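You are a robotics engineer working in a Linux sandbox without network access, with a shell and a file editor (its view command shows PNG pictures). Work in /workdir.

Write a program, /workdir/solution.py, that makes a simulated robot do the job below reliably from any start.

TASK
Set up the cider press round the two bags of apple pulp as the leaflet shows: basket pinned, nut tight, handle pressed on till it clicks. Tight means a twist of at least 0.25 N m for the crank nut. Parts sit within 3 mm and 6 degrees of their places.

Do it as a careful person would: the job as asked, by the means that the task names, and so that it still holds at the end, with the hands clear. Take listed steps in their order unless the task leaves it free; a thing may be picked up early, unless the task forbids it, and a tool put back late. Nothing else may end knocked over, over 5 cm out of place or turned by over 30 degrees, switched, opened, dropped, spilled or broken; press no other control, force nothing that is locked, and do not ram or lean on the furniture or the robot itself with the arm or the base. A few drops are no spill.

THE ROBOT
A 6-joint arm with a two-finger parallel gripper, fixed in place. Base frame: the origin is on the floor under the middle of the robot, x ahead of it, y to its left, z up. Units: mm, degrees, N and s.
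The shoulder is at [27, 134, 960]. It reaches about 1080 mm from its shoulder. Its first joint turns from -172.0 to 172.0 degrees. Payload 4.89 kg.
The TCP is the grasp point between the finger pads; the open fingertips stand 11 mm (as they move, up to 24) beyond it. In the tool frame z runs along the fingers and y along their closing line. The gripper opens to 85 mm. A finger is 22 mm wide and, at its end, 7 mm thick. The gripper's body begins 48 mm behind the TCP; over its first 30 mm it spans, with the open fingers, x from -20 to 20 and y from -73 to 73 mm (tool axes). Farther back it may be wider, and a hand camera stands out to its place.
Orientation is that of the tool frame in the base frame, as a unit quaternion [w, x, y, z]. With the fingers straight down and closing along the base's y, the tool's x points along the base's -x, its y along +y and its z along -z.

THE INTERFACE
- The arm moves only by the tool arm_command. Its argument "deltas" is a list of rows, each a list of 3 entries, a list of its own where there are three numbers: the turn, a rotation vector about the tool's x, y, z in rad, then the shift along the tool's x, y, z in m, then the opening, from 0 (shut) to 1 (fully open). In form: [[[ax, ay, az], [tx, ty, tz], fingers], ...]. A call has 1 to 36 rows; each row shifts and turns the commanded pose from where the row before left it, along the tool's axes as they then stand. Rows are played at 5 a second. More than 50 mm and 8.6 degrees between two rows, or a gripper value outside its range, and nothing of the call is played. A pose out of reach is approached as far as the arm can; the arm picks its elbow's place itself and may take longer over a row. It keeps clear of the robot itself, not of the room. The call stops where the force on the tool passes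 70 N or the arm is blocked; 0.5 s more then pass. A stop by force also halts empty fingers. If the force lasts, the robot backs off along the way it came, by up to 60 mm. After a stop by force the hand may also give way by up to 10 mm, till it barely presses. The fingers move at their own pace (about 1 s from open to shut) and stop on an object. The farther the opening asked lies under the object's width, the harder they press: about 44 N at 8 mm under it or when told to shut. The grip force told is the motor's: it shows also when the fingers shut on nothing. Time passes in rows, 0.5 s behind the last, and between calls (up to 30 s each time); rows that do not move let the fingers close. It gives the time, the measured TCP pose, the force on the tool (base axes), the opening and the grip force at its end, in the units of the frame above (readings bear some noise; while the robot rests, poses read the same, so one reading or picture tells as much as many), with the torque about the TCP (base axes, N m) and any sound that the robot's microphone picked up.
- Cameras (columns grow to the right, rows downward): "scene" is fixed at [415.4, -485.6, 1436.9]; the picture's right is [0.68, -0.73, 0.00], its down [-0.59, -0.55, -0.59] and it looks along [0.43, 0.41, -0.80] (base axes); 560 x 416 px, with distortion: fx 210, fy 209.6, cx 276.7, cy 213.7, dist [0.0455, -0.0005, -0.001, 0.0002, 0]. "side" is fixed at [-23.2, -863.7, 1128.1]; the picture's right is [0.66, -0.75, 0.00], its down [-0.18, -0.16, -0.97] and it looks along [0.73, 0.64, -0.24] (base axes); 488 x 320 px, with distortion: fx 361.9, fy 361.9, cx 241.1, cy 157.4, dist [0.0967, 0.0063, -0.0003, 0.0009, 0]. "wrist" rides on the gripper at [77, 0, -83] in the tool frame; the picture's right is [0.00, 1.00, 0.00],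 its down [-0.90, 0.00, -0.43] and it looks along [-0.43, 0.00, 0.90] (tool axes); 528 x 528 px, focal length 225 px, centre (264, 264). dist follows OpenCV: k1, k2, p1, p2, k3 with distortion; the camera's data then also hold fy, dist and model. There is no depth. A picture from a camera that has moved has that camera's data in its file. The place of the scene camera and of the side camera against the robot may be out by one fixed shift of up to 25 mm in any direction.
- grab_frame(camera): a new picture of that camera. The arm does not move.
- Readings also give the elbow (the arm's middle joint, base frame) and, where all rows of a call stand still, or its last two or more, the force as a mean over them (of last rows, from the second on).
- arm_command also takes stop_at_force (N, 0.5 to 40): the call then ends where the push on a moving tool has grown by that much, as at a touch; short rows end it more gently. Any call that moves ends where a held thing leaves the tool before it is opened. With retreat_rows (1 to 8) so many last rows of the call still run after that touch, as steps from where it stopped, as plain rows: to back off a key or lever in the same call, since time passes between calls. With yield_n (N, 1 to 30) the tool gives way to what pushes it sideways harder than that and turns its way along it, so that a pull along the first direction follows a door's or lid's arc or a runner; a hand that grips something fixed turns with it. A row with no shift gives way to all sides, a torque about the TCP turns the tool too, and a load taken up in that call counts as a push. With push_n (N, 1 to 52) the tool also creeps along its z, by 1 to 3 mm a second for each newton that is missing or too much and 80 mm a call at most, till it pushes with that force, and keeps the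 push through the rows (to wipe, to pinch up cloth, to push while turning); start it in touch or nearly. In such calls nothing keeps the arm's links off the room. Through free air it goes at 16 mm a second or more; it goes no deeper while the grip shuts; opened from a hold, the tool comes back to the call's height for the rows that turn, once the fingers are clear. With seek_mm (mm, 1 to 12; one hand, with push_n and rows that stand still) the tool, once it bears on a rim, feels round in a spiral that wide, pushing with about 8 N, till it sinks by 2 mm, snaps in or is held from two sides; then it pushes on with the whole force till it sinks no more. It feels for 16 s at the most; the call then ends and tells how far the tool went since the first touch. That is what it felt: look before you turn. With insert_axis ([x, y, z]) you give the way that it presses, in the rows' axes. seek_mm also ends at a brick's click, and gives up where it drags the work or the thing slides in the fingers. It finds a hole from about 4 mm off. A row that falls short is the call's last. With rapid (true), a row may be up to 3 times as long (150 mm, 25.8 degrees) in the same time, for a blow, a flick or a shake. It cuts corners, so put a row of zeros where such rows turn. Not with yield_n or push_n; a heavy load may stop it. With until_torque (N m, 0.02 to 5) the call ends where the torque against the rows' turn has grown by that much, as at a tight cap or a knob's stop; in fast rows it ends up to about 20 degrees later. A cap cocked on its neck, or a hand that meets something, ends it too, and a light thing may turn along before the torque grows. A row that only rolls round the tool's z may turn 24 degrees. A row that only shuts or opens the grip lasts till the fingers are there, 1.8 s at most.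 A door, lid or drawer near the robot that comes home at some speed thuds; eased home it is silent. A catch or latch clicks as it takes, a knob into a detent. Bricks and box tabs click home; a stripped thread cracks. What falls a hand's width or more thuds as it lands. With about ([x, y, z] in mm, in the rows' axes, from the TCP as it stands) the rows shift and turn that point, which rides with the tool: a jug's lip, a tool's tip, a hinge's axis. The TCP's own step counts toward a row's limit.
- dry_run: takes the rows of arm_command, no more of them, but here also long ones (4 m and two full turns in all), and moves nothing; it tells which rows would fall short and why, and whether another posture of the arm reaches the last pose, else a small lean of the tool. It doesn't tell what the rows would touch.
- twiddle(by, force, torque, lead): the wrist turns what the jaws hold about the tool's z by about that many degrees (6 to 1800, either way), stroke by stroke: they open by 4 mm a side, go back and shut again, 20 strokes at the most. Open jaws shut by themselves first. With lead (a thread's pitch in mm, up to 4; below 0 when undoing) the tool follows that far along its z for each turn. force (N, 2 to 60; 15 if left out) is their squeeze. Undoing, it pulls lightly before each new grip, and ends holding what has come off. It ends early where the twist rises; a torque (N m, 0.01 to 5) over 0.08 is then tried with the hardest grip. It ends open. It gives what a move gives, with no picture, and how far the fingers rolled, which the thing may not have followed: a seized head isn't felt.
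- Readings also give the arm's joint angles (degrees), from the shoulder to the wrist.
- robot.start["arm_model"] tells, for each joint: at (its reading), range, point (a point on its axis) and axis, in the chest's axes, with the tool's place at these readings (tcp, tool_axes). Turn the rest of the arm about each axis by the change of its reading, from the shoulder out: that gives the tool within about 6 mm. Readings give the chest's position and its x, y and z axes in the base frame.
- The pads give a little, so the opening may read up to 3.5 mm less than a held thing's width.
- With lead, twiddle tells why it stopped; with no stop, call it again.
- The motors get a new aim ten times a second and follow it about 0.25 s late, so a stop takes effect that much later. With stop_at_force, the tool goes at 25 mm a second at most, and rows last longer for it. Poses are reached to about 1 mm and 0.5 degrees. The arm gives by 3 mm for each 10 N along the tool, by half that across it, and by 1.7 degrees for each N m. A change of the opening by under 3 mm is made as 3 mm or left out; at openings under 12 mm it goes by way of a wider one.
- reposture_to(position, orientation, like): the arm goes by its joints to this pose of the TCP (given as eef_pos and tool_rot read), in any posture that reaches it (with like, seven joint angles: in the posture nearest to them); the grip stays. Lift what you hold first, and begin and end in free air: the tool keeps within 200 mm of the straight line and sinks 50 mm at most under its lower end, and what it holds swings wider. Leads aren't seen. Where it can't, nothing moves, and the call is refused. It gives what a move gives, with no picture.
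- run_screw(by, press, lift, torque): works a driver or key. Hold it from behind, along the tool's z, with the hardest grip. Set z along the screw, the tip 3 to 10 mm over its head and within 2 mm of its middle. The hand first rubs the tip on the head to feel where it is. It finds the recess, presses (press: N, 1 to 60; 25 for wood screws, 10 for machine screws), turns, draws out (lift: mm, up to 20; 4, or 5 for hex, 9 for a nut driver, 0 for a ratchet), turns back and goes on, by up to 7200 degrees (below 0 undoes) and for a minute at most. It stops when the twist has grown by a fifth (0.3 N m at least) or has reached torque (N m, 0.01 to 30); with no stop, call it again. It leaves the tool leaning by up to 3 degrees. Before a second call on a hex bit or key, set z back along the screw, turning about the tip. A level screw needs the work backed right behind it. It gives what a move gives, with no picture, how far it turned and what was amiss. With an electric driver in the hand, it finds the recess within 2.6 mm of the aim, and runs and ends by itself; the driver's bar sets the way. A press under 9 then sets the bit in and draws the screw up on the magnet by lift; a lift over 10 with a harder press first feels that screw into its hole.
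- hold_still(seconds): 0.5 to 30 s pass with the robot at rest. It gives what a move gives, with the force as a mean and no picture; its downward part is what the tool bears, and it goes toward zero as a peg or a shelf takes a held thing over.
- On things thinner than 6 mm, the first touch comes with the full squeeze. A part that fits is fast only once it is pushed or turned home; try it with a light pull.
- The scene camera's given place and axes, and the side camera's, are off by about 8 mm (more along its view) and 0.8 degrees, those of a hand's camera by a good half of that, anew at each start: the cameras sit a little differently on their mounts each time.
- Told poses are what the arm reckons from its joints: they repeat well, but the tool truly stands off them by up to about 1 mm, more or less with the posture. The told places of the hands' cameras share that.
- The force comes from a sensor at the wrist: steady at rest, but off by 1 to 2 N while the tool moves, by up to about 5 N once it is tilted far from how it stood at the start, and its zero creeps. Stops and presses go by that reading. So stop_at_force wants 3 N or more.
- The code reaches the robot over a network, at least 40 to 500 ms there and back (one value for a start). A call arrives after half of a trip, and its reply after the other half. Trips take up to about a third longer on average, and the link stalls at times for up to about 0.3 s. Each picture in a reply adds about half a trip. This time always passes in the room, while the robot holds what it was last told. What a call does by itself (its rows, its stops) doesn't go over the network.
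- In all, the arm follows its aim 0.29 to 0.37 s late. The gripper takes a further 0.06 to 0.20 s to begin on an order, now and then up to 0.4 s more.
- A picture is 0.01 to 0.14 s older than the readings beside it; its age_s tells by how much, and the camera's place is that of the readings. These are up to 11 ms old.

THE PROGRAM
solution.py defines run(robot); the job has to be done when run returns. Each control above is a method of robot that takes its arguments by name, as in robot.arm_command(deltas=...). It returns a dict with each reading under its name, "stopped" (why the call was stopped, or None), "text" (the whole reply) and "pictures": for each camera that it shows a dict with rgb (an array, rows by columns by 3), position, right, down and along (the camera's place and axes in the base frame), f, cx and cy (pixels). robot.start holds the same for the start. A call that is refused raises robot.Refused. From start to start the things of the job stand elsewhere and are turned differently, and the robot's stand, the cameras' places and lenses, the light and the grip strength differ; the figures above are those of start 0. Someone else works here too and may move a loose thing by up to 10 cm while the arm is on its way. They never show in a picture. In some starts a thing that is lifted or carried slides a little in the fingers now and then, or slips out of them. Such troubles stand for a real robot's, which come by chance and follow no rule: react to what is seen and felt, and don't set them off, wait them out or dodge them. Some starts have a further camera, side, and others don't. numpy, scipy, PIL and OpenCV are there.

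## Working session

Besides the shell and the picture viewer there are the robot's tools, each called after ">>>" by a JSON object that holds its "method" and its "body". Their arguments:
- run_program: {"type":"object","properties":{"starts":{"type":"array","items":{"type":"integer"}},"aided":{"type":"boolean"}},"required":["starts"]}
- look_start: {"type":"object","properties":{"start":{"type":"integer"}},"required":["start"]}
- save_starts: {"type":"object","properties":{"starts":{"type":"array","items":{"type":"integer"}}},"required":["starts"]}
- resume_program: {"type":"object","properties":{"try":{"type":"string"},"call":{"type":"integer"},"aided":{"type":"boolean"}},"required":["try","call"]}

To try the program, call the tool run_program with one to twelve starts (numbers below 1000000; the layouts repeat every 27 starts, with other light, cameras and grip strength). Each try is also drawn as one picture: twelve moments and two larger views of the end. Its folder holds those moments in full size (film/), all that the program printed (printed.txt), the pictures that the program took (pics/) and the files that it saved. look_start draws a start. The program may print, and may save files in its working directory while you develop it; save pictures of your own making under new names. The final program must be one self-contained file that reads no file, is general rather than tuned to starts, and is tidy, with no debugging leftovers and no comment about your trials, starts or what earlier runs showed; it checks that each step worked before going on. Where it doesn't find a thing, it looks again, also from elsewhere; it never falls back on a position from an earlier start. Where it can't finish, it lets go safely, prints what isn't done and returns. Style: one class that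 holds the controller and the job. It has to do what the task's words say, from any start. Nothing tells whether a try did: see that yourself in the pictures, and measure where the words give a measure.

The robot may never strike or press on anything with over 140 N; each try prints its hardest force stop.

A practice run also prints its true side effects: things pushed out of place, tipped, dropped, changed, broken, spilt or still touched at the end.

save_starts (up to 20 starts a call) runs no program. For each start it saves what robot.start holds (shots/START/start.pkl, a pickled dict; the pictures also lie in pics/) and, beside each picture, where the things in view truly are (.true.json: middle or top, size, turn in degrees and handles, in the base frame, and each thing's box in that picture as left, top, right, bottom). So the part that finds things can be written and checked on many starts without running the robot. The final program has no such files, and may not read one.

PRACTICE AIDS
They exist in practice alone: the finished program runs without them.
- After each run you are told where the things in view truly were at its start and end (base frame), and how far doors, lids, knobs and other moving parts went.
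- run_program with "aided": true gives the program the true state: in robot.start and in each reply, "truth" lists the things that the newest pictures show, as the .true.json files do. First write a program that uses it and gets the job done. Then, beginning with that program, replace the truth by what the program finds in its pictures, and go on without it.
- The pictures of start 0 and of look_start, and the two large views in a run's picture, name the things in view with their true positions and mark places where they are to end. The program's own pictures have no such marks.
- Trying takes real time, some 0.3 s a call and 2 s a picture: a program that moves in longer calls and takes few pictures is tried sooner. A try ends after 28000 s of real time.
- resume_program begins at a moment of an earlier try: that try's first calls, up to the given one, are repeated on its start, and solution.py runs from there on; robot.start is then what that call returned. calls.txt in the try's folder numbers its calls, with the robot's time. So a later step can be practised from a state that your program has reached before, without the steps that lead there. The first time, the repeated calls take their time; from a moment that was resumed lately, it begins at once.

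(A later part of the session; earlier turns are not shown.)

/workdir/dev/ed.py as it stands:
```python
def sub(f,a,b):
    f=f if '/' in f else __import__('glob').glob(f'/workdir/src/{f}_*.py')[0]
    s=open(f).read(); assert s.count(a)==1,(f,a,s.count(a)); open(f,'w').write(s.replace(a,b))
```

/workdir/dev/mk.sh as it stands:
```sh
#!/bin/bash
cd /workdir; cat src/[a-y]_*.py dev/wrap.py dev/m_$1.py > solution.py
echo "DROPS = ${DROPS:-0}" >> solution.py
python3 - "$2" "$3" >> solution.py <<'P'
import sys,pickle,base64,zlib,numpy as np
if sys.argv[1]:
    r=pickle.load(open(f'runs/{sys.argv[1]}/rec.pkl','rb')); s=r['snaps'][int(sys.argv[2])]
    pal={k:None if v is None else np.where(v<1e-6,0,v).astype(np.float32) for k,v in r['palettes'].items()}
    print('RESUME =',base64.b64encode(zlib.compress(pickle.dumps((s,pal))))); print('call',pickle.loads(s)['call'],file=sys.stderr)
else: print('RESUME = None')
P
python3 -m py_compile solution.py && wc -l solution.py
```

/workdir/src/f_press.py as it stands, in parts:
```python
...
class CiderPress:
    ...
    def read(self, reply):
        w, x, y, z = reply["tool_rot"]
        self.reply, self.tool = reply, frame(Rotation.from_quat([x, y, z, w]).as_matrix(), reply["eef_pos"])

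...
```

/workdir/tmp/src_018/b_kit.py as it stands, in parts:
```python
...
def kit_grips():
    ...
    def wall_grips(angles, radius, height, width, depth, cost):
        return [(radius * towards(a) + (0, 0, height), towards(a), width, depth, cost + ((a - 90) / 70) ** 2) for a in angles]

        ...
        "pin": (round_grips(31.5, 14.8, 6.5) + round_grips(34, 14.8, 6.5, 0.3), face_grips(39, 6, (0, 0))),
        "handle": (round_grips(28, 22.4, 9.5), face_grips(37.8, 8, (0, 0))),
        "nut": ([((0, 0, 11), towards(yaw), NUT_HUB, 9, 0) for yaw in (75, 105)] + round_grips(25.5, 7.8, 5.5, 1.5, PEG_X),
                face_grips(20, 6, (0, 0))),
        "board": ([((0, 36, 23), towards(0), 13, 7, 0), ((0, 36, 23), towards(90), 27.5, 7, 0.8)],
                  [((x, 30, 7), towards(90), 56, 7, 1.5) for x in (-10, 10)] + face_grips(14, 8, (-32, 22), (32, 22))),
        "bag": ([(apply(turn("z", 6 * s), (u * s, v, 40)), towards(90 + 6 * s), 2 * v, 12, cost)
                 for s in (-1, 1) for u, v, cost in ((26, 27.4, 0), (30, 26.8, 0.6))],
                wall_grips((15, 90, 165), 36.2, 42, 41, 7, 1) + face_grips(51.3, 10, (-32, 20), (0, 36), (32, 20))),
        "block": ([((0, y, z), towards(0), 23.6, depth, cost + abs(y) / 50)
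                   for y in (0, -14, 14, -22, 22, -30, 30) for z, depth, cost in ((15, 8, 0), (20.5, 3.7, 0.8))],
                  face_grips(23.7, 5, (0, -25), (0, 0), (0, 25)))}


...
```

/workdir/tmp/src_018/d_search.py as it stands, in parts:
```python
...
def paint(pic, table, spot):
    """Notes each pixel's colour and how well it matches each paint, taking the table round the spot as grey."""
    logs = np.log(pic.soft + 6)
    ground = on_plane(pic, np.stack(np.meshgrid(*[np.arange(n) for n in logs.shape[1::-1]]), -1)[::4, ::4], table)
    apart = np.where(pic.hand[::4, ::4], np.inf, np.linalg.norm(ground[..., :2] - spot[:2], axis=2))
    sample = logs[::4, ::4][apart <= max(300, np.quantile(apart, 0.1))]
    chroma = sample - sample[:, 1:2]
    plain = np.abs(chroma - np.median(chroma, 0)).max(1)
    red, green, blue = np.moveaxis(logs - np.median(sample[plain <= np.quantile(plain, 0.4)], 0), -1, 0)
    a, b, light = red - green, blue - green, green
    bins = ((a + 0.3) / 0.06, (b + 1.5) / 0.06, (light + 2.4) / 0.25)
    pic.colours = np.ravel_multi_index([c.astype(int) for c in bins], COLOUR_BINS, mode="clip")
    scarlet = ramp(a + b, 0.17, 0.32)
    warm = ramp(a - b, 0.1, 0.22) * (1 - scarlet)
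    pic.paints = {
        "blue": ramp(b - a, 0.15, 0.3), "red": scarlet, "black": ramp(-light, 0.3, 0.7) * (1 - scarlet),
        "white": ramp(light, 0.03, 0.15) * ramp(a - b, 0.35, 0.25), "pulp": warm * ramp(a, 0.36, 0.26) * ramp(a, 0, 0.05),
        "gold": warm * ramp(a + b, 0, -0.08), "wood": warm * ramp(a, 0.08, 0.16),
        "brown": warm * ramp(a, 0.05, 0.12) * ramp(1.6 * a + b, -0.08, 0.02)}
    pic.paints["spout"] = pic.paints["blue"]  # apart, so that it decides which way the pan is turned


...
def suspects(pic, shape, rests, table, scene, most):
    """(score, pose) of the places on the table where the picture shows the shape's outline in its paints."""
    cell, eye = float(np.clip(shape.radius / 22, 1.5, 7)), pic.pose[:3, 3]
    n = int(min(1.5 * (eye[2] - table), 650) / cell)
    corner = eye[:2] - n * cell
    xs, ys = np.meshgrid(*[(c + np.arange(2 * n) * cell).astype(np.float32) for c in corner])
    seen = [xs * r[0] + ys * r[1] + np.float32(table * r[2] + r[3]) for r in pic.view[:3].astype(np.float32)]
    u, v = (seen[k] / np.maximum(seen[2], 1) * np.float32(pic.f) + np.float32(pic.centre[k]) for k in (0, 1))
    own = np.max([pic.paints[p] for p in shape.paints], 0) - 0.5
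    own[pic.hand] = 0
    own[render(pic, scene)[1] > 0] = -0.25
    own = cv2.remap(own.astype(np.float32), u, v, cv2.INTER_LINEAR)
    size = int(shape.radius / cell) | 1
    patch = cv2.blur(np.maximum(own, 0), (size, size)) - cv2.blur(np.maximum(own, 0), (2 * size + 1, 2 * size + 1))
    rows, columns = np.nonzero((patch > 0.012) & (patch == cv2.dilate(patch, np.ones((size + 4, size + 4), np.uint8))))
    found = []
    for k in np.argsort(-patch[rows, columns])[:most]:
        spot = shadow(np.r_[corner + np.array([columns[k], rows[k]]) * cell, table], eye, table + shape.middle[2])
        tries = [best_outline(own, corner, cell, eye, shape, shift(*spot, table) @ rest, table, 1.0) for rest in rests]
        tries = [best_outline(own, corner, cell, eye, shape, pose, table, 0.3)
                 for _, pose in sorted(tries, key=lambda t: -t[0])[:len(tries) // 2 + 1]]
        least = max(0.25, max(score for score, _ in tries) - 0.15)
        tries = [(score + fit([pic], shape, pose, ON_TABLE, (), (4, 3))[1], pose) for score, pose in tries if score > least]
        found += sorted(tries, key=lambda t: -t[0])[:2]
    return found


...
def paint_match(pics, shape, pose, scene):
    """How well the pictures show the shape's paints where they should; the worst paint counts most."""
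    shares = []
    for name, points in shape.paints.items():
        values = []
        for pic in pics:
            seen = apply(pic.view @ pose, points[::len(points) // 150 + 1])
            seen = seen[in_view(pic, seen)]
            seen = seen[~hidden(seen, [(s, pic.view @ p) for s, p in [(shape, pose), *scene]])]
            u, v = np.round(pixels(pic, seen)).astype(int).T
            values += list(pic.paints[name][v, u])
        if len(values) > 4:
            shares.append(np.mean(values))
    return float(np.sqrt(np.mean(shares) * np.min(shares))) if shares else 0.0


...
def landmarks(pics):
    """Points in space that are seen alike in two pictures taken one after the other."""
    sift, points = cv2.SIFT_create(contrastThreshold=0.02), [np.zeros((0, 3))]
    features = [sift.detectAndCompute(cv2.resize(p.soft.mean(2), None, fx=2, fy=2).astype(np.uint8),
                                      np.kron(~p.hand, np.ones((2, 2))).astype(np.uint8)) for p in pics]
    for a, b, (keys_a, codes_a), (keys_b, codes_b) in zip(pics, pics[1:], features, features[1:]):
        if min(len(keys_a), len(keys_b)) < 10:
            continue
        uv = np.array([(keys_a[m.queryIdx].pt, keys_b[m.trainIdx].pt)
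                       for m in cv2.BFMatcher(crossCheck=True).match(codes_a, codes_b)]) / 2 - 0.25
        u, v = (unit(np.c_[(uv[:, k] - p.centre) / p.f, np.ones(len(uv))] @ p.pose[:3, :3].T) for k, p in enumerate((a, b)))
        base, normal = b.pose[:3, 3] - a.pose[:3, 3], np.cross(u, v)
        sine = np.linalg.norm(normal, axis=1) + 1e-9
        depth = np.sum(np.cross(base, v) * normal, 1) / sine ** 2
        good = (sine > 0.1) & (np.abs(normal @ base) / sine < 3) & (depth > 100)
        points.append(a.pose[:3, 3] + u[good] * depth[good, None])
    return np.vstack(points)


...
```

```bash
cd /workdir; sed -n 1,300p src/g_handle.py
```

```text
    # ------------------------------------------------------------ keeping track

    def unseat(self, thing):
        if thing.step is not None:
            thing.step.thing = thing.step = None

    def relocate(self, lost):
        """Looks for things that aren't where they were: first round their last place, then all over."""
        NOTE("relocate", [t.kind.name for t in lost])
        point = np.r_[(self.middle if lost[0].pose is None else lost[0].pose[:3, 3])[:2], self.table + 60]
        for thing in lost:
            self.unseat(thing)
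            thing.pose = None
        self.jaws = 85.0
        for tries, pics in enumerate(self.search_views(point)):
            self.search(pics, self.kit)
            for thing in lost:
                if thing.pose is None and thing.kind.shape.palette is not None and tries and len(pics) > 1:
                    self.search_anyhow(pics, thing.kind)
            if not any(self.lost(thing.kind.name) for thing in lost):
                NOTE("found", [(tries, apply(inv(self.pan.pose) @ t.pose, t.kind.shape.middle), t.pose[2, :3].round(2)) for t in lost])
                return
        NOTE("not found")

    def search_views(self, point):
        """Sets of pictures, each taken when the one before hasn't helped."""
        bearing, radius = stance(frame(pointing(0)[:3, :3], point))[:2]
        yield [self.view(bearing + swing, max(380, radius - back), self.table + 290) for swing, back in ((-7, 90), (7, 20))]
        yield self.circle(point, 360)
        yield self.circle(apply(self.pan.pose, (0, 0, 100)), 300)
        bearing = heading(self.middle - SHOULDER)
        for side in (1, -1):
            yield [self.view(bearing + side * swing, reach, self.table + 340, 0, lean)
                   for swing, reach, lean in ((0, 520, 0), (20, 520, 0), (42, 520, 0), (42, 760, 0), (24, 760, 10), (6, 760, 10))]

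    def confirm(self, thing, pic):
        """Checks in a picture that the thing and its loose neighbours lie where they were; finds them again if not."""
        paint(pic, self.table, self.middle)
        lost = []
        for other in [thing] + [t for t in self.things[1:] if t is not thing and t.pose is not None and t.step is None]:
            if other.kind.name != "leaflet" and distance(other.pose, thing.pose) < 250:
                shape, scene = other.kind.shape, self.scene(other)
                pose, quality, count = fit([pic], shape, other.pose, ON_TABLE, scene, (5, 4, 3, 3))
                merit = quality * paint_match([pic], shape, pose, scene)
                NOTE("confirm", other.kind.name, "%.2f %.2f" % (quality, merit), count, "%.1f" % gap(shape, pose, other.pose))
                if other is thing and merit > 0.2 and quality > 0.33 and gap(shape, pose, thing.pose) < 5:
                    thing.pose = pose
                elif other is thing or (count > 0.15 * len(shape.points) and merit < 0.12):
                    lost.append(other)
        if lost:
            self.relocate(lost)
        return not lost

    def regard(self, pic):
        """Finds how the held thing sits in the fingers; tells whether it has slid."""
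        thing, axes = self.held, self.tool[:3, :3]
        shape, scene, before = thing.kind.shape, self.scene(thing), self.tool @ thing.gripped
        sight = np.r_[unit(apply(before, shape.middle) - pic.pose[:3, 3]), 0, 0, 0]
        depth, pads = 180 * np.outer(sight, sight), self.tool @ shift(0, 0, fingertip(thing.width) - 6)
        firm, loose = freedom((1, 0.4, 1), (0.7, 1, 0.7), axes) + depth, freedom((2, 0.5, 2), (1.5, 4, 1.5), axes)
        slim = thing.kind.name in ("pin", "handle", "block")
        if slim:  # one picture tells little of a slim thing's distance and swing
            firm = loose = freedom((1.5, 0.4, 1.5), (0.3, 0.3, 0.3), axes) + depth
        pose, quality, _ = refit([pic], shape, before, firm, loose, scene)
        if quality < 0.75 * thing.quality and not slim:
            ways = product((0, 4, 9), (0, -8, 8, -18, 18), (0, -4, 4) if shape.radius > 55 else (0,))
            guesses = [raised(pads @ turn("y", swing) @ turn("z", spin) @ inv(pads) @ before, -sink) for sink, swing, spin in ways]
            pose, quality, _ = refit([pic], shape, before, firm, loose, scene, guesses)
        change = inv(pads) @ pose @ inv(before) @ pads
        NOTE("in hand %.2f (%.2f; %d)" % (quality, thing.quality, 0), _, change[:3, 3], np.degrees(Rotation.from_matrix(change[:3, :3]).as_rotvec()))
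        if quality < 0.3:
            return False
        thing.pose, thing.in_hand, thing.quality = pose, inv(self.tool) @ pose, quality
        slid = distance(change, np.eye(4)) > 2.2 or angle_between(change, np.eye(4)) > 4
        if slid:
            thing.gripped = thing.in_hand
        return slid

    def follow(self, base, pics):
        """Refits the pan or a stand; tells whether it may still be there."""
        shape = base.kind.shape
        pose, quality, count = fit(pics, shape, base.pose, freedom((1, 1, 0.1), (0.05, 0.05, 1)), self.scene(base), (4, 3, 2, 2))
        NOTE(base.kind.name, "%.2f" % quality, count, (inv(base.pose) @ pose)[:3, 3], "%.2f" % heading((inv(base.pose) @ pose)[:, 0]))
        if quality > 0.3 and count > 0.1 * len(shape.points):
            self.carry_along(base, pose)
        return quality > 0.2 or count < 40

    def follow_mates(self, goal, pic):
        for mate in self.mates(goal):
            stiffness = freedom((0.7, 0.7, 0.1), (0.05, 0.05, 1))
            pose, quality, count = fit([pic], mate.kind.shape, mate.pose, stiffness, self.scene(mate), (4, 3, 2, 2))
            NOTE("mate %.2f" % quality, count, pose[:2, 3] - mate.pose[:2, 3], "%.1f" % angle_between(pose, mate.pose))
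            if quality > 0.28 and count > 80:
                mate.pose = levelled(pose, mate.pose[2, 3])

    def refit_pan(self, pics, guesses):
        shape = self.pan.kind.shape
        for pic in pics:
            paint(pic, self.table, self.middle)
        fits = [fit(pics, shape, guess, ON_TABLE, (), (10, 7, 5, 3)) for guess in guesses]
        NOTE("turned", np.array([100 * t[1] * (1 + paint_match(pics, shape, t[0], ())) for t in fits[:24]]).round())
        self.carry_along(self.pan, max(fits, key=lambda f: f[1] * (1 + paint_match(pics, shape, f[0], ())))[0])

    def carry_along(self, base, pose):
        """Notes a new pose of the pan or a stand; the parts on the pan go with it."""
        before, base.pose = base.pose, levelled(pose, self.table)
        for thing in self.things:
            if base is self.pan and thing.step is not None and thing is not self.held:
                thing.pose = base.pose @ inv(before) @ thing.pose

    def misfit(self, step):
        """A step's part's offset from its place, and the angle by which it is turned or tilted."""
        off, shape = inv(self.place_of(step)) @ step.thing.pose, step.thing.kind.shape
        spin = 0 if shape.round or step.kind == "nut" else wrapped(heading(off[:, 0]), 180 if step.kind == "block" else 360)
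        return apply(off, shape.middle) - shape.middle, max(abs(spin), np.degrees(np.arccos(min(1, off[2, 2]))))

    def inspect(self, step):
        """Refits a part that has been let go at its place; gives the fit's merit."""
        thing, pic = step.thing, self.look()
        self.follow(self.pan, [pic])
        paint(pic, self.table, self.middle)
        shape, scene = thing.kind.shape, self.scene(thing)
        guess = levelled(thing.pose, self.place_of(step)[2, 3])
        stiffness = freedom((0.7, 0.7, 4) if step.kind in ("pin", "handle") else (2, 2, 0.5), (1, 1, 3))
        thing.pose, quality, count = refit([pic], shape, guess, stiffness, stiffness, scene)
        merit = quality * paint_match([pic], shape, thing.pose, scene)
        NOTE("misfit", step.label, "%.2f %.2f" % (quality, merit), count, *self.misfit(step))
        return merit if count > 20 else 0.2

    def audit(self):
        """Looks at the press from several sides. A part that has left its place is loose again."""
        NOTE("audit")
        self.jaws = 85.0
        pics = self.circle(apply(self.pan.pose, (0, 0, 90)), 280)
        if not self.follow(self.pan, pics):
            self.refit_pan(pics[:2], [shift(x, y, 0) @ self.pan.pose for x, y in product(range(-108, 109, 18), repeat=2)])
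            self.refit_pan(pics, [self.pan.pose @ spin for spin in SPINS[:3] + SPINS[-2:]])
        firm, loose, lost = freedom((1, 1, 0.3), (0.3, 0.3, 1)), freedom((4, 4, 2), (3, 3, 8)), []
        for step in [s for s in self.steps[:-2] if s.thing is not None]:
            thing = step.thing
            pose, quality, count = refit(pics, thing.kind.shape, thing.pose, firm, loose, self.scene(thing))
            if count > 0.3 * len(thing.kind.shape.points):
                thing.pose = pose if quality > 0.35 else thing.pose
                offset, angle = self.misfit(step)
                NOTE("audited", step.label, "%.2f %.2f" % (quality, count / len(thing.kind.shape.points)), offset, "%.1f" % angle)
                if quality < 0.22:
                    lost.append(thing)
                elif np.linalg.norm(offset) > 2.8 or angle > 5.5:
                    NOTE("AMISS", step.label)
                    self.unseat(thing)
        if lost:
            self.relocate(lost)

    # ------------------------------------------------------------ handling

    def take(self, thing, grasp):
        """Shuts the fingers on a thing; tells whether they hold it."""
        self.jaws = 85.0
        self.travel(self.above(thing.pose @ grasp.tool, 55))
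        if not self.confirm(thing, self.look()):
            return False
        tool, shape = thing.pose @ grasp.tool, thing.kind.shape
        self.set_jaws(grasp.opening)
        self.glide(raised(tool, min(30, self.aim[2, 3] - tool[2, 3])))
        if self.feel(tool, 6, 2.4) or self.tool[2, 3] < tool[2, 3] + 2:
            pose, quality, count = fit([self.look()], shape, thing.pose, freedom((1, 1, 0.1), (0.05, 0.05, 2)), self.scene(thing), (5, 4, 3, 3))
            NOTE("at grasp %.2f" % quality, count, pose[:3, 3] - thing.pose[:3, 3], "%.1f" % angle_between(pose, thing.pose), "tool off", (inv(tool) @ self.tool)[:3, 3])
            if quality > 0.2 and gap(shape, pose, thing.pose) < 4:
                self.set_jaws(grasp.width - (4 if thing.kind.name == "bag" else 9))
                NOTE("width", grasp.width, self.reply["opening"])
                if abs(self.reply["opening"] - grasp.width) < 3:
                    self.unseat(thing)
                    thing.in_hand = thing.gripped = squared(inv(self.tool) @ pose @ grasp.tool) @ grasp.in_hand
                    thing.pose, thing.planned = self.tool @ thing.in_hand, grasp.in_hand
                    self.held, thing.width, thing.quality = thing, grasp.width, quality
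                    return True
                self.set_jaws(grasp.opening)
        NOTE("MISSED")
        thing.misses.append(grasp.tool)
        self.glide(self.above(tool, 55))
        return False

    def lift(self):
        """Lifts the held thing clear; tells whether it is still held well enough to be carried."""
        thing = self.held
        pads, before = shift(0, 0, fingertip(thing.width) - 6), thing.in_hand
        self.glide(self.above(self.aim, 15), 8)
        self.regard(self.look())
        slid = inv(pads) @ thing.in_hand @ inv(before) @ pads
        return distance(slid, np.eye(4)) < (2.2 if thing.kind.name == "pin" else 3.5) and angle_between(slid, np.eye(4)) < 9

    def approach(self, goal):
        """Carries the held thing over its goal; gives the landing chosen, or None if there is none."""
        thing = self.held
        landing = self.best_landing(thing, thing.in_hand, thing.width, goal)[1]
        if landing is None and gap(thing.kind.shape, thing.in_hand, thing.planned) < 3:
            landing = self.best_landing(thing, thing.planned, thing.width, goal)[1]
        NOTE("no landing") if landing is None else NOTE("landing", landing[:3, 3], "%.0f" % np.degrees(np.arccos(min(1, landing[2, 2]))))
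        if landing is not None:
            self.travel(self.above(self.place_of(goal) @ landing @ inv(thing.in_hand), max(3, goal.mouth + 5 - landing[2, 3])))
        return landing

    def bring(self, goal):
        """Carries the held thing to its goal and lowers it in; tells whether it got down."""
        thing, base, landing = self.held, self.pan if goal.kind else goal.base, self.approach(goal)
        offsets = [(0, 0)] * 2 + [r * towards(a + 45 * k)[:2] for k, r in enumerate((1.3, 2.4)) for a in (0, 180, 90, 270)]
        for _ in range(16):
            if landing is None or not offsets:
                break
            pic = self.look()
            slid = self.regard(pic)
            if base is not None and not self.follow(base, [pic]):
                NOTE("BASE GONE")
                base.pose = base.pose if base is self.pan else None
                break
            if slid and goal.mouth == PIN_SHAFT:
                break
            if slid:
                landing = self.approach(goal)
                continue
            self.follow_mates(goal, pic)
            tool = shift(*offsets[0], 0) @ self.place_of(goal) @ landing @ inv(thing.in_hand)
            height, low = self.aim[2, 3] - tool[2, 3], max(3, goal.mouth + 5 - landing[2, 3])
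            self.glide(raised(tool, height))
            if height > low + 12 and self.feel(raised(tool, low), 6, 0):
                continue
            if height <= low + 12:
                self.feel(raised(tool, -0.7), 5, 4)
            NOTE("lowered", np.array(offsets[0]), self.tool[:3, 3] - tool[:3, 3])
            early = max(goal.early, 11 - landing[2, 3]) if goal.mouth == PIN_SHAFT else goal.early
            if self.tool[2, 3] < tool[2, 3] + early:
                if goal.kind in ("bag", "black half", "red half", "board", "block") and landing[2, 2] > 0.999:
                    self.centre(goal, landing)
                return True
            self.play(between(self.aim, raised(self.aim, 4), 2))
            offsets.pop(0)
        self.glide(self.above(self.aim, 5), 8)
        return False

    def centre(self, step, landing):
        """Looks at the held thing where it has come down, and slides it onto its landing."""
        thing, pic = self.held, self.look()
        self.follow(self.pan, [pic])
        target, stiffness = self.place_of(step) @ landing, freedom((1.5, 1.5, 0.3), (0.5, 0.5, 2))
        guess = levelled(thing.pose, target[2, 3])
        pose, quality, count = fit([pic], thing.kind.shape, guess, stiffness, self.scene(thing), (5, 3, 3, 2, 2))
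        pose = levelled(pose, target[2, 3]) if quality > 0.3 and count > 50 else guess
        thing.in_hand = inv(self.tool) @ pose
        NOTE("centre %.2f" % quality, count, (inv(target) @ guess)[:2, 3], (inv(target) @ pose)[:2, 3], "%.1f %.1f" % (heading((inv(target) @ guess)[:, 0]), heading((inv(target) @ pose)[:, 0])))
        for _ in range(3):
            now = levelled(self.tool @ thing.in_hand, target[2, 3])
            if not 0.9 < gap(thing.kind.shape, now, target) < 8:
                break
            if not self.play([raised(target @ inv(now) @ self.aim, 0.4)] * 2, stop_at_force=5):
                break
        NOTE("centred", _, (inv(target) @ self.tool @ thing.in_hand)[:3, 3], "%.1f" % heading((inv(target) @ self.tool @ thing.in_hand)[:, 0]))

    def let_go(self):
        """Opens the fingers a little and lifts the hand away."""
        thing, self.held = self.held, None
        thing.pose = self.tool @ thing.in_hand
        self.set_jaws(max(14, thing.width + 6))
        self.glide(raised(self.aim, 20), 5)
        self.glide(self.above(self.aim, 25))
        self.set_jaws(85)

    def leave_at(self, stop):
        """Lets go of the held thing at a stopover, and notes how it then lies."""
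        thing = self.held
        self.let_go()
        if stop.base is not None:
            thing.pose = shift(*stop.base.pose[:2, 3], self.place_of(stop)[2, 3]) @ turn("z", heading(thing.pose[:, 0]))
        elif stop.label == "tipped":
            self.relocate([thing])
        else:
            thing.pose = resting(thing.kind, thing.pose, self.table)

    def set_aside(self, *stops):
        """Puts the held thing on the table: at one of these stops if it can, else on a free spot."""
        thing = self.held
        for stops_for in (lambda _: stops, self.table_stops, self.tipping_stops):
            costed = [(self.best_landing(thing, thing.in_hand, thing.width, stop)[0], stop) for stop in stops_for(thing)]
            for cost, stop in sorted(costed, key=lambda c: c[0])[:2]:
                if np.isfinite(cost) and self.bring(stop):
                    self.leave_at(stop)
                    return
        raise self.Unfinished(f"there is no place to put the {thing.kind.name} down")

    def draw_in(self, thing):
        """Draws a thing nearer that lies too far out to be taken; tells whether there is a way to."""
        opening = 30
        tool, pull = self.plan_draw(thing)
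        NOTE("draw in", thing.kind.name, pull)
        if tool is None:
            return False
        self.jaws = 85.0
        self.travel(self.above(tool, 55))
        if self.confirm(thing, self.look()):
            self.set_jaws(opening)
```

```bash
cd /workdir; sed -n 301,600p src/g_handle.py; cat dev/wrap.py dev/m_job.py
```

```text
            if self.feel(tool, 6, 2.4):
                self.feel(shift(*pull) @ tool, 15, 0)
                thing.pose = shift(*self.tool[:2, 3] - tool[:2, 3], 0) @ thing.pose
                self.glide(shift(*-3 * unit(pull)) @ self.aim)
            self.glide(raised(self.aim, 55))
            self.relocate([thing])
        return True

    def push_bag(self, step):
        """Slides a bag home with both fingertips against its round side."""
        opening, heights, place = 30, self.heights(step.thing), self.place_of(step)
        back, options = shift(*place[:3, 1] * (self.misfit(step)[0][1] + 4)), []
        for side, lean in product((1, -1), (0, 10, 20, -10, -20)):
            tool = place @ pointing(-90 * side, lean * side)
            edge = (-11 * side, 0, fingertip(opening) - (20 if lean < 0 else 0))
            tool[:3, 3] = apply(place, (0, 54.7, 22 if lean >= 0 else 48)) - tool[:3, :3] @ edge
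            options.append((effort(tool, opening, heights) + effort(back @ tool, opening, heights) + (lean < 0), tool))
        cost, tool = min(options, key=lambda o: o[0])
        NOTE("push bag", cost)
        if np.isfinite(cost):
            self.jaws = opening
            self.travel(self.above(back @ tool, 35))
            if self.feel(back @ tool, 5, 0):
                self.feel(tool, 8, 20)
                self.glide(back @ tool, 4)
                step.thing.pose = place
            self.glide(self.above(back @ tool, 45))
            self.set_jaws(85)

    def press_down(self, step, forces):
        """Presses on a part's top with the shut fingertips, harder each time, till it is down or has clicked.
        Tells how far its top then stands over where it should."""
        thing, place = step.thing, self.place_of(step)
        top, heights = shift(*place[:2, 3], place[2, 3] + thing.kind.shape.vertices[:, 2].max()), self.heights(thing)
        tools = [top @ pointing(yaw, lean) @ shift(11 * np.sign(lean), 0, -fingertip(0))
                 for yaw in range(0, 360, 15) for lean in (0, 10, -10, 20, -20)]
        tool = min(tools, key=lambda t: effort(raised(t, 1.5), 0, heights) + abs(roll_of(t) - roll_of(self.aim)) / 400 + 60 * (1 + t[2, 2]))
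        self.jaws = 0.0
        self.travel(self.above(tool, 25))
        self.feel(raised(tool, -5), 4, 9)
        for force in forces:
            if self.clicks if step.kind == "handle" else self.tool[2, 3] < tool[2, 3] + 1.5:
                break
            if self.tool[2, 3] < tool[2, 3] - 3.5:
                break
            if force > 40:
                self.play([self.aim] * 10, push_n=force)
            else:
                self.feel(raised(tool, -0.7 * force), force, 40)
        proud = self.tool[2, 3] - tool[2, 3]
        NOTE("pressed", self.tool[:3, 3] - tool[:3, 3])
        self.aim = self.tool
        self.glide(self.above(tool, 45))
        self.set_jaws(85)
        thing.pose = shift(*place[:3, 3]) @ turn("z", heading(thing.pose[:, 0]))
        return proud

    def regrip_nut(self, nut):
        """Opens, lifts the hand over the crank, turns back by half turns and takes the hub again."""
        back = 180 * int((roll_of(self.aim) + ROLL) / 180)
        nut.in_hand = turn("z", back) @ nut.in_hand
        low, self.held = nut.pose @ inv(nut.in_hand), None
        self.set_jaws(nut.width + 12)
        high = raised(low, 33)
        self.play(between(self.aim, high @ turn("z", back), 17) + [high @ turn("z", a) for a in range(back - 20, -1, -20)] + [high])
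        self.settle()
        down = self.feel(low, 8, 0)
        if down:
            self.set_jaws(nut.width - 12)
        self.held = nut
        if not down or abs(self.reply["opening"] - nut.width) > 3:
            raise self.Slipped

    def screw(self, nut):
        """Runs the held nut down the spindle by half turns till it is tight."""
        zero, height = self.reply["wrist_torque"][2], None
        for _ in range(24):
            start, span = self.aim, max(5, ROLL - 25 - roll_of(self.aim))
            free = self.play([start @ turn("z", a) for a in np.linspace(0, span, math.ceil(span / 8.2) + 1)[1:]], push_n=5, until_torque=0.15)
            self.aim, now = self.tool, self.tool @ nut.in_hand
            height = now[2, 3] - self.table if height is None else max(PLATE_TOP, height - PITCH * span / 360)
            NOTE("stroke", "%.0f" % span, "z %.1f %.1f" % (height, now[2, 3] - self.table))
            nut.pose = shift(*self.pan.pose[:2, 3], self.table + height) @ turn("z", heading(now[:, 0]))
            nut.in_hand = turn("z", heading(nut.in_hand[:, 0])) @ turn("x", 180) @ shift(0, 0, -fingertip(NUT_HUB) - 2)
            while not free and roll_of(self.aim) < ROLL:
                self.play([self.aim @ turn("z", 3)])
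                if self.reply["wrist_torque"][2] - zero > TIGHT_TORQUE:
                    return
            self.regrip_nut(nut)
        raise self.Unfinished("the crank nut doesn't get tight")

    def find_crank(self, nut):
        """Finds which way the crank points; tells whether the nut is down on the thrust plate."""
        pic = self.look()
        self.follow(self.pan, [pic])
        seat, stiffness = shift(*self.pan.pose[:2, 3], self.table + PLATE_TOP), freedom((0.5, 0.5, 1), (0.05, 0.05, 10))
        fits = [fit([pic], nut.kind.shape, seat @ turn("z", heading(nut.pose[:, 0]) + a), stiffness, self.scene(nut), (8, 5, 4, 3, 2, 2))
                for a in range(-32, 33, 8)]
        pose, quality, count = max(fits, key=lambda f: f[1])
        NOTE("crank %.2f" % quality, count, (inv(self.pan.pose) @ pose)[:3, 3], heading(pose[:, 0]), heading(nut.pose[:, 0]))
        nut.pose = pose
        return quality > 0.35 and abs(pose[2, 3] - seat[2, 3]) < 2.5

    # ------------------------------------------------------------ the job

    def finish(self, step, merit):
        """Nudges or presses home a part that lies at its place and was seen there with this merit.
        If it then isn't home, the step is open again."""
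        thing = step.thing
        for _ in range(3):
            offset, angle = self.misfit(step)
            if step.kind == "bag" and merit > 0.1 and 1.5 < offset[1] < 17 and abs(offset[2]) < 3:
                self.push_bag(step)
                merit = self.inspect(step)
        offset, angle = self.misfit(step)
        if step.kind == "pin":
            there = home = merit > 0.4 and offset[2] < 1.5 or -2.5 < self.press_down(step, (5, 15, 30)) < 2
        elif step.kind == "handle":
            self.press_down(step, (20, 40, 52))
            there = home = self.clicks > 0
        else:
            there, home = merit > 0.1, np.linalg.norm(offset) < 2.1 and angle < 4.5
        if not there:
            self.relocate([thing])
        elif not home:
            NOTE("NOT HOME")
            self.unseat(thing)

    def on_axis(self, thing, step, play):
        """Whether a thing stands upright within so many mm of the vertical through a step's place."""
        off = inv(self.place_of(step)) @ thing.pose
        return off[2, 2] > 0.98 and np.linalg.norm(off[:2, 3]) < play and -20 < off[2, 3] < 14

    def move(self, thing, grasp, goal):
        """Takes a thing and puts it at the goal, or else down on the table."""
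        if not self.take(thing, grasp):
            return
        origin = [make_goal(resting(thing.kind, thing.pose, self.table), landings())] if self.lies_flat(thing) else []
        if not (goal.kind == "nut" and self.on_axis(thing, goal, 2.5)):
            if not self.lift() and origin:
                NOTE("put back")
                self.set_aside(*origin)
                return
            self.clicks = 0
            if not self.bring(goal):
                thing.misses.append(grasp.tool)
                at_press = self.from_spindle(thing) < 120
                self.set_aside(*origin)
                if at_press:
                    self.audit()
                return
        if goal.kind is None:
            self.leave_at(goal)
            return
        if goal.kind == "nut":
            self.screw(thing)
        goal.thing, thing.step = thing, goal
        self.let_go()
        if goal.kind != "nut":
            self.finish(goal, self.inspect(goal))
        elif not self.find_crank(thing):
            self.relocate([thing])

    def recover(self, thing, step):
        """Finds a thing that has left the fingers, and sees what it did to the press."""
        self.held, thing.pose = None, self.tool @ thing.in_hand
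        NOTE("SLIPPED", thing.kind.name, (inv(self.pan.pose) @ thing.pose)[:3, 3])
        near = self.from_spindle(thing) < 120 + thing.kind.shape.radius
        self.set_jaws(min(85, thing.width + 10))
        self.glide(self.above(self.aim, 40))
        self.relocate([thing])
        if thing.pose is not None and step is not None and step.kind != "nut":
            if self.on_axis(thing, step, 17 if step.kind == "bag" else 3):
                step.thing, thing.step = thing, step
                self.finish(step, 1)
        if near:
            self.audit()

    def shift_one(self, things, step):
        """Moves the handiest of the things toward the step's place, or with no step to the table.
        Tells whether there is a way to."""
        plans = [(*self.plan(thing, step), thing) for thing in things]
        cost, grasp, goal, thing = min(plans, key=lambda plan: plan[0])
        if grasp is not None:
            NOTE("=====", step and step.label, "cost %.1f" % cost, "lean %.0f" % np.degrees(np.arccos(min(1, -(thing.pose @ grasp.tool)[2, 2]))), "w", grasp.width, grasp.tool[:3, 3], goal is not step and (goal.label, self.place_of(goal)[:3, 3]))
            try:
                self.move(thing, grasp, goal)
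            except self.Slipped:
                self.recover(thing, step)
            return True
        seated = [s.thing for s in self.steps if s.thing is not None]
        if self.from_spindle(thing) < 95 and thing.step is None and 1 < len(seated) < len(self.steps) - 1:
            NOTE("STUCK", thing.kind.name)
            return self.shift_one(seated[-1:], None)
        return self.draw_in(thing)

    def fetch_early(self):
        """Brings forward the parts from which the press, once built, would bar the hand."""
        press = [(self.kit[step.kind].shape, self.pan.pose @ step.place @ spin)
                 for step in self.steps[:-1] for spin in (SPINS[::6] if step.kind == "nut" else SPINS[:1])]
        built = height_map(press + [(t.kind.shape, t.pose) for t in self.things if t.kind.name in ("pan", "leaflet")], self.table)
        for thing, _ in product([t for t in self.things if t.kind.name in [step.kind for step in self.steps[5:]]], range(3)):
            if thing.pose is not None and self.from_spindle(thing) < 260:
                if not any(np.isfinite(effort(thing.pose @ g.tool, g.opening, built)) for g in grasps(thing.kind, thing.pose, self.table)):
                    NOTE("EARLY", thing.kind.name)
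                    self.shift_one([thing], None)

    def advance(self, step):
        """One move toward a step: takes off what covers its place, clears what has strayed onto the press,
        or brings its part."""
        later = self.steps[[s is step for s in self.steps].index(True):]
        covers = [s.thing for s in later if s.thing is not None and step.kind not in (s.kind, "pin")]
        if covers and covers[-1].kind.name in ("nut", "handle"):
            raise self.Unfinished(f"the {step.label} has shifted under the tight nut")
        if self.lost(step.kind):
            self.relocate(self.lost(step.kind))
        loose = [t for t in self.things if t.step is None and t.pose is not None and t.kind.grips]
        strays = [t for t in loose if t.kind.name != step.kind and self.from_spindle(t) < 95]
        parts = [t for t in loose if t.kind.name == step.kind]
        things = covers[-1:] or strays or [t for t in parts if not self.lies_flat(t)] or parts
        if not things:
            raise self.Unfinished(f"the {step.label} isn't to be found")
        if not self.shift_one(things, None if covers or strays else step):
            raise self.Unfinished(f"the {things[0].kind.name} can't be taken where it lies")

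    def assemble(self):
        """Works at the first open step till there is none left, also after a last look at the press."""
        moves = dict.fromkeys([step.label for step in self.steps], 0)
        while todo := [step for step in self.steps if step.thing is None]:
            moves[todo[0].label] += 1
            if moves[todo[0].label] > 14:
                raise self.Unfinished(f"the {todo[0].label} can't be got into place")
            self.advance(todo[0])
            if all(step.thing is not None for step in self.steps):
                self.audit()

    def withdraw(self):
        """Puts down what the hand still holds, and takes the open hand up and away from the press."""
        with suppress(self.Unfinished, self.Slipped):
            if self.held is not None and self.from_spindle(self.held) > 15:
                self.set_aside()
        with suppress(self.Slipped):
            if self.held is not None:
                self.feel(raised(self.aim, -200), 5, 0)
                self.let_go()
        self.held, self.jaws = None, 85.0
        if self.pan is not None:
            self.glide(self.above(self.aim, 20))
            self.view(heading(self.middle - SHOULDER), 450, self.table + 350)

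    def run(self):
        try:
            self.survey()
            self.fetch_early()
            self.assemble()
        except (self.Unfinished, self.robot.Refused) as trouble:
            print(f"Stopped: {trouble}.")
        self.withdraw()
        undone = [step.label for step in self.steps if step.thing is None]
        print("Not in place: " + ", ".join(undone) + "." if undone else "The press is set up: basket pinned, nut tight, handle clicked on.")


import pickle, time, traceback, sys
np.set_printoptions(precision=1, suppress=True, linewidth=170)
class Recorder:
    def __init__(s, robot):
        s.r, s.start, s.Refused, s.log, s.truth, s.out = robot, robot.start, robot.Refused, [('start', {}, robot.start)], None, open('log.txt', 'w')
        s.t = 0
    def __getattr__(s, name):
        def call(**k):
            o = getattr(s.r, name)(**k)
            s.log.append((name, k, o))
            if o.get('truth') is not None: s.truth = o['truth']
            if 'time' in o: s.t = o['time']
            if name != 'grab_frame':
                opt = {a: b for a, b in k.items() if a != 'deltas'}
                s.note('   ', name[:3], len(k.get('deltas', [])), opt or '', *o.get('eef_pos'), 'F', *o.get('contact_force'), 'T', o.get('wrist_torque')[2], 'o', o.get('opening'), o.get('finger_force'), 'q7', o['joint angles'][-1] if 'joint angles' in o else '', (o.get('stopped') or '')[11:45], *[l for l in o.get('text', '').split('chest axes')[-1].split('\n')[1:] if not l.startswith('stopped in')])
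            else: s.note('    pic', sum(n == 'grab_frame' for n, _, _ in s.log) - 1)
            return o
        return call
    def note(s, *a):
        print('%3d %5.1f' % (len(s.log) - 1, s.t), *a, file=s.out, flush=True)
class Traced(CiderPress):
    shots = []
    def look(self):
        pic = super().look()
        self.shots.append(dict(call=len(self.robot.log) - 1, mount=self.mount, table=self.table, opening=self.reply['opening'], things=None))
        if len(self.shots) > 1: self.shots[-2]['things'] = self.state()
        return pic
    drop_in, dice = None, None
    def take(self, thing, grasp):
        self.drop_in = None
        ok = super().take(thing, grasp)
        self.dice = self.dice or np.random.default_rng(int(self.robot.start['pictures']['wrist']['rgb'].sum()))
        if ok and self.dice.random() < DROPS: self.drop_in = int(self.dice.integers(6, 45))
        return ok
    def screw(self, nut):
        self.drop_in = None
        return super().screw(nut)
    def play(self, poses, **k):
        if self.shots and self.shots[-1]['things'] is None: self.shots[-1]['after'] = self.shots[-1].get('after') or self.state()
        if self.held is not None and self.drop_in is not None:
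            if len(poses) > self.drop_in:
                n, self.drop_in, jaws = self.drop_in, None, self.jaws
                if n and not super().play(poses[:n], **k): return False
                NOTE('INJECTED DROP')
                self.set_jaws(self.held.width + 10); self.play([self.aim] * 2); self.set_jaws(jaws)
                return super().play(poses[n:], **k)
            self.drop_in -= len(poses)
        return super().play(poses, **k)
    snaps = []
    KEEP = ('mount', 'table', 'middle', 'area', 'aim', 'jaws', 'clicks')
    def advance(self, step):
        NOTE('snap', len(self.snaps))
        self.snaps.append(pickle.dumps(dict(call=len(self.robot.log) - 1, things=[{a: (b.name if a == 'kind' else b and [s is b for s in self.steps].index(True) if a == 'step' else b) for a, b in vars(t).items()} for t in self.things],
            **{a: getattr(self, a) for a in self.KEEP})))
        return super().advance(step)
    def palettes(self):
        return dict(background=self.background, **{n: k.shape.palette for n, k in self.kit.items()})
    def survey(self):
        if not RESUME:
            super().survey(); self.first = self.state()
            print('table %.1f' % self.table, [t.kind.name for t in self.things if t.pose is None])
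            return
        import base64, zlib
        snap, pal = pickle.loads(zlib.decompress(base64.b64decode(RESUME)))
        self.restore(pickle.loads(snap), pal)
    def restore(self, d, pal):
        for a in self.KEEP: setattr(self, a, d[a])
        for x in d['things']:
            t = self.add(x['kind']); vars(t).update({a: b for a, b in x.items() if a not in ('kind', 'step')})
            if x['step'] is not None: t.step = self.steps[x['step']]; t.step.thing = t
        self.pan, self.background = self.things[0], pal['background']
        for n, k in self.kit.items(): k.shape.palette = pal[n]
    def state(self):
        return [(t.kind.name, None if t.pose is None else t.pose.copy()) for t in self.things]
def NOTE(*a): REC.note(*a)
def run(robot):
    global REC
    REC = Recorder(robot); c = Traced(REC); t0 = time.time()
    try: main(c)
    except Exception: traceback.print_exc(file=sys.stdout)
    pickle.dump(dict(log=REC.log, shots=c.shots, things=c.state(), mount=c.mount, table=c.table, area=c.area, snaps=c.snaps, palettes=c.palettes(), survey=getattr(c, "first", None)), open('rec.pkl', 'wb'))
    print('real %.0f cpu %.0f calls %d pics %d' % (time.time() - t0, time.process_time(), len(REC.log), len(c.shots)))
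def main(c):
    c.run()
```

```bash
cd /workdir; python3 - <<'EOF'
exec(open('dev/ed.py').read())
sub('d', '''    features = [sift.detectAndCompute(cv2.resize(p.soft.mean(2), None, fx=2, fy=2).astype(np.uint8),
                                      np.kron(~p.hand, np.ones((2, 2))).astype(np.uint8)) for p in pics]
''','''    features = [sift.detectAndCompute(p.soft.mean(2).astype(np.uint8), (~p.hand).astype(np.uint8)) for p in pics]
''')
sub('d', '''        uv = np.array([(keys_a[m.queryIdx].pt, keys_b[m.trainIdx].pt)
                       for m in cv2.BFMatcher(crossCheck=True).match(codes_a, codes_b)]) / 2 - 0.25
''','''        matches = cv2.BFMatcher(crossCheck=True).match(codes_a, codes_b)
        uv = np.array([(keys_a[m.queryIdx].pt, keys_b[m.trainIdx].pt) for m in matches])
''')
sub('d', '''COLOUR_BINS, mode="clip")
''','''COLOUR_BINS, mode="clip").astype(np.int16)
''')
sub('d', '''    pic.paints = {
        "blue"''','''    paints = {
        "blue"''')
sub('d', '''    pic.paints["spout"] = pic.paints["blue"]''','''    pic.paints = {name: match.astype(np.float16) for name, match in paints.items()}
    pic.paints["spout"] = pic.paints["blue"]''')
sub('d', '''    own = np.max([pic.paints[p] for p in shape.paints], 0) - 0.5
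''','''    own = np.max([pic.paints[p].astype(np.float32) for p in shape.paints], 0) - 0.5
''')
sub('d', '''cv2.remap(own.astype(np.float32), u, v''','''cv2.remap(own, u, v''')
sub('d', '''values += list(pic.paints[name][v, u])''','''values += pic.paints[name][v, u].tolist()''')
sub('b', '''wall_grips((15, 90, 165), 36.2, 42, 41, 7, 1)''','''wall_grips((15, 90, 165), 33.8, 42, 45, 7, 1)''')
EOF
cat dev/t_survey.py; ls runs | tail -15; free -m; df -h /workdir | tail -1
```

```text
# replays the survey on recorded pictures; reports against the truth
exec(open('/workdir/dev/lib.py').read())
def NOTE(*a):
    if os.environ.get('V'): print(*a)
class Replay(CiderPress):
    def __init__(s,r):
        super().__init__(SimpleNamespace(start=r['log'][0][2])); s.r=r; s.k=0; s.pics=[]
    def play(s,*a,**k): return True
    def travel(s,*a): pass
    def circle(s,*a): return [s.look() for _ in range(4)]
    def relocate(s,lost): pass
    def look(s):
        sh=s.r['shots'][min(s.k,len(s.r['shots'])-1)]; s.k+=1
        pic=make_picture(s.r['log'][sh['call']][2]['pictures']['wrist'],sh['opening'],s.mount); s.tool=pic.told@inv(CAMERA); s.pics.append(pic); return pic
def truths(r,n=45):
    th={}
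    for _,_,o in r['log'][:n]:
        for t in o.get('truth') or []:
            if not any(k[0]==t['name'] and np.linalg.norm(np.subtract(k[1],t['centre']))<8 for k in th): th[t['name'],tuple(t['centre'])]=t
    return list(th.values())
def check(c,r):
    out=[]; T=truths(r)
    for t in c.things:
        if t.kind.name in('stand','leaflet'):
            if t.pose is None: out.append('no '+t.kind.name)
            continue
        if t.pose is None: out.append('MISSING '+t.kind.name); continue
        same=[x for x in T if NAMES.get(x['name'])==t.kind.name]
        if not same: continue
        x=min(same,key=lambda x:np.linalg.norm(apply(t.pose,t.kind.shape.middle)[:2]-x['centre'][:2]))
        d=np.linalg.norm(apply(t.pose,t.kind.shape.middle)[:2]-x['centre'][:2])
        a=0 if t.kind.name in('grid','plate') else wrapped(heading(t.pose[:,2 if t.kind.name in('pin','handle') else 0])-x['yaw']+{'pin':90,'handle':180}.get(t.kind.name,0),180 if t.kind.name=='block' else 360)
        if d>3 or abs(a)>6: out.append('WRONG %s %.0f %.0f m%.2f'%(t.kind.name,d,a,getattr(t,'merit',0)))
    return out
if __name__=='__main__':
  for d in sys.argv[1:]:
    r=pickle.load(open(f'/workdir/runs/{d}/rec.pkl','rb')); c=Replay(r); t0=time.time()
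    c.survey(); m=sorted((t.merit,t.kind.name) for t in c.things if hasattr(t,'merit'))[:3]
    pickle.dump(dict(things=[(t.kind.name,t.pose) for t in c.things],table=c.table,area=c.area,mount=c.mount,middle=c.middle,pal=dict(background=c.background,**{n:k.shape.palette for n,k in c.kit.items()})),open(f'/workdir/tmp/world_{d}.pkl','wb'))
    print(d,'table %.1f'%c.table,check(c,r),' '.join('%s %.2f'%(n,v) for v,n in m),'%.0fs'%(time.time()-t0),flush=True)
018_start47
018_start48
018_start50
018_start54
018_start56
018_start57
018_start58
018_start59
018_start61
019_start52
019_start62
019_start63
019_start65
019_start71
019_start72
               total        used        free      shared  buff/cache   available
Mem:            3984         276        3786          13          91        3707
Swap:              0           0           0
/dev/vda        252G  6.8G   75G   9% /
```

```bash
cd /workdir; export OMP_NUM_THREADS=1; cat dev/lib.py; ls runs | wc -l; (/usr/bin/time -f '%M KB' python3 dev/t_survey.py 019_start52 019_start62 019_start63 & /usr/bin/time -f '%M KB' python3 dev/t_survey.py 019_start65 019_start71 019_start72; wait) 2>&1
```

```text
import glob,pickle,sys,time
exec(''.join(open(f).read() for f in sorted(glob.glob('/workdir/src/[a-y]_*.py'))))
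np.set_printoptions(precision=2,suppress=True,linewidth=170)
import os
KIT=make_kit(); SH={k:v.shape for k,v in KIT.items()}
make_kit=lambda:KIT
NAMES={'press pan':'pan','drain grid':'grid','apple pulp bag':'bag','black basket half':'black half','red basket half':'red half','basket pin':'pin','pressing board':'board','press block':'block','thrust plate':'plate','crank nut':'nut','crank handle':'handle','leaflet':'leaflet'}
def truth_pose(t):
    k=NAMES[t['name']]; m=SH[k].middle.copy()
    if k=='pan': m[2]=85.5
    if k=='leaflet': return shift(*t['centre'][:2],735)@turn('z',t['yaw']+90)@shift(-19,0,0)
    return shift(*t['centre'])@turn('z',t['yaw'])@(turn('y',t['tilt']) if t['tilt']>30 else np.eye(4))@shift(*-m)
def overlay(pic,items,crop=None,size=400):
    pts=[pixels(pic,apply(pic.view@P,S.points[visible_edges(pic,S,P,[x for x in items if x[1] is not P])])) for S,P in items]
    if crop is None: c=np.array([264,230.]); h=264
    else:
        uv=pts[crop] if len(pts[crop]) else np.array([[164,164],[364,364.]]); c=(uv.min(0)+uv.max(0))/2; h=max(35,(uv.max(0)-uv.min(0)).max()/2+12)
    k=size/2/h; M=np.array([[k,0,size/2-k*c[0]],[0,k,size/2-k*c[1]]])
    im=cv2.warpAffine(pic.soft[:,:,::-1],M,(size,size),flags=cv2.INTER_CUBIC); im=(255*np.clip(im/230,0,1)**.75).astype(np.uint8)
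    for j,uv in enumerate(pts):
        for u in uv@M[:,:2].T+M[:,2]: cv2.circle(im,tuple(np.round(u*16).astype(int)),10,(0,255,0) if j==crop or crop is None else (255,255,0),-1,cv2.LINE_AA,4)
    return np.ascontiguousarray(im[::-1,::-1])
def sheet(ims,cols,name='/workdir/tmp/s1.png'):
    ims=list(ims)
    while len(ims)%cols: ims.append(ims[0]*0)
    cv2.imwrite(name,np.vstack([np.hstack(ims[i:i+cols]) for i in range(0,len(ims),cols)]))
57
bash: line 351: /usr/bin/time: No such file or directory
bash: line 351: /usr/bin/time: No such file or directory
```

```bash
cd /workdir; export OMP_NUM_THREADS=1; echo "  import resource; print('peak MB',resource.getrusage(0).ru_maxrss//1024)" >> dev/t_survey.py; (python3 dev/t_survey.py 019_start52 019_start62 019_start63 & python3 dev/t_survey.py 019_start65 019_start71 019_start72; wait) 2>&1
```

```text
019_start65 table 735.1 [] red half 1.22 black half 1.23 handle 1.36 28s
019_start52 table 734.5 [] red half 1.26 black half 1.31 handle 1.33 29s
019_start62 table 734.8 [] red half 1.18 black half 1.26 pin 1.33 28s
019_start71 table 734.8 [] grid 1.03 black half 1.06 red half 1.08 29s
019_start72 table 734.3 [] red half 0.86 black half 1.17 bag 1.21 28s
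peak MB 503
019_start63 table 734.5 [] red half 1.06 black half 1.10 pin 1.19 30s
peak MB 469
```

```bash
cd /workdir; dev/mk.sh job
```

```text
2008 solution.py
```

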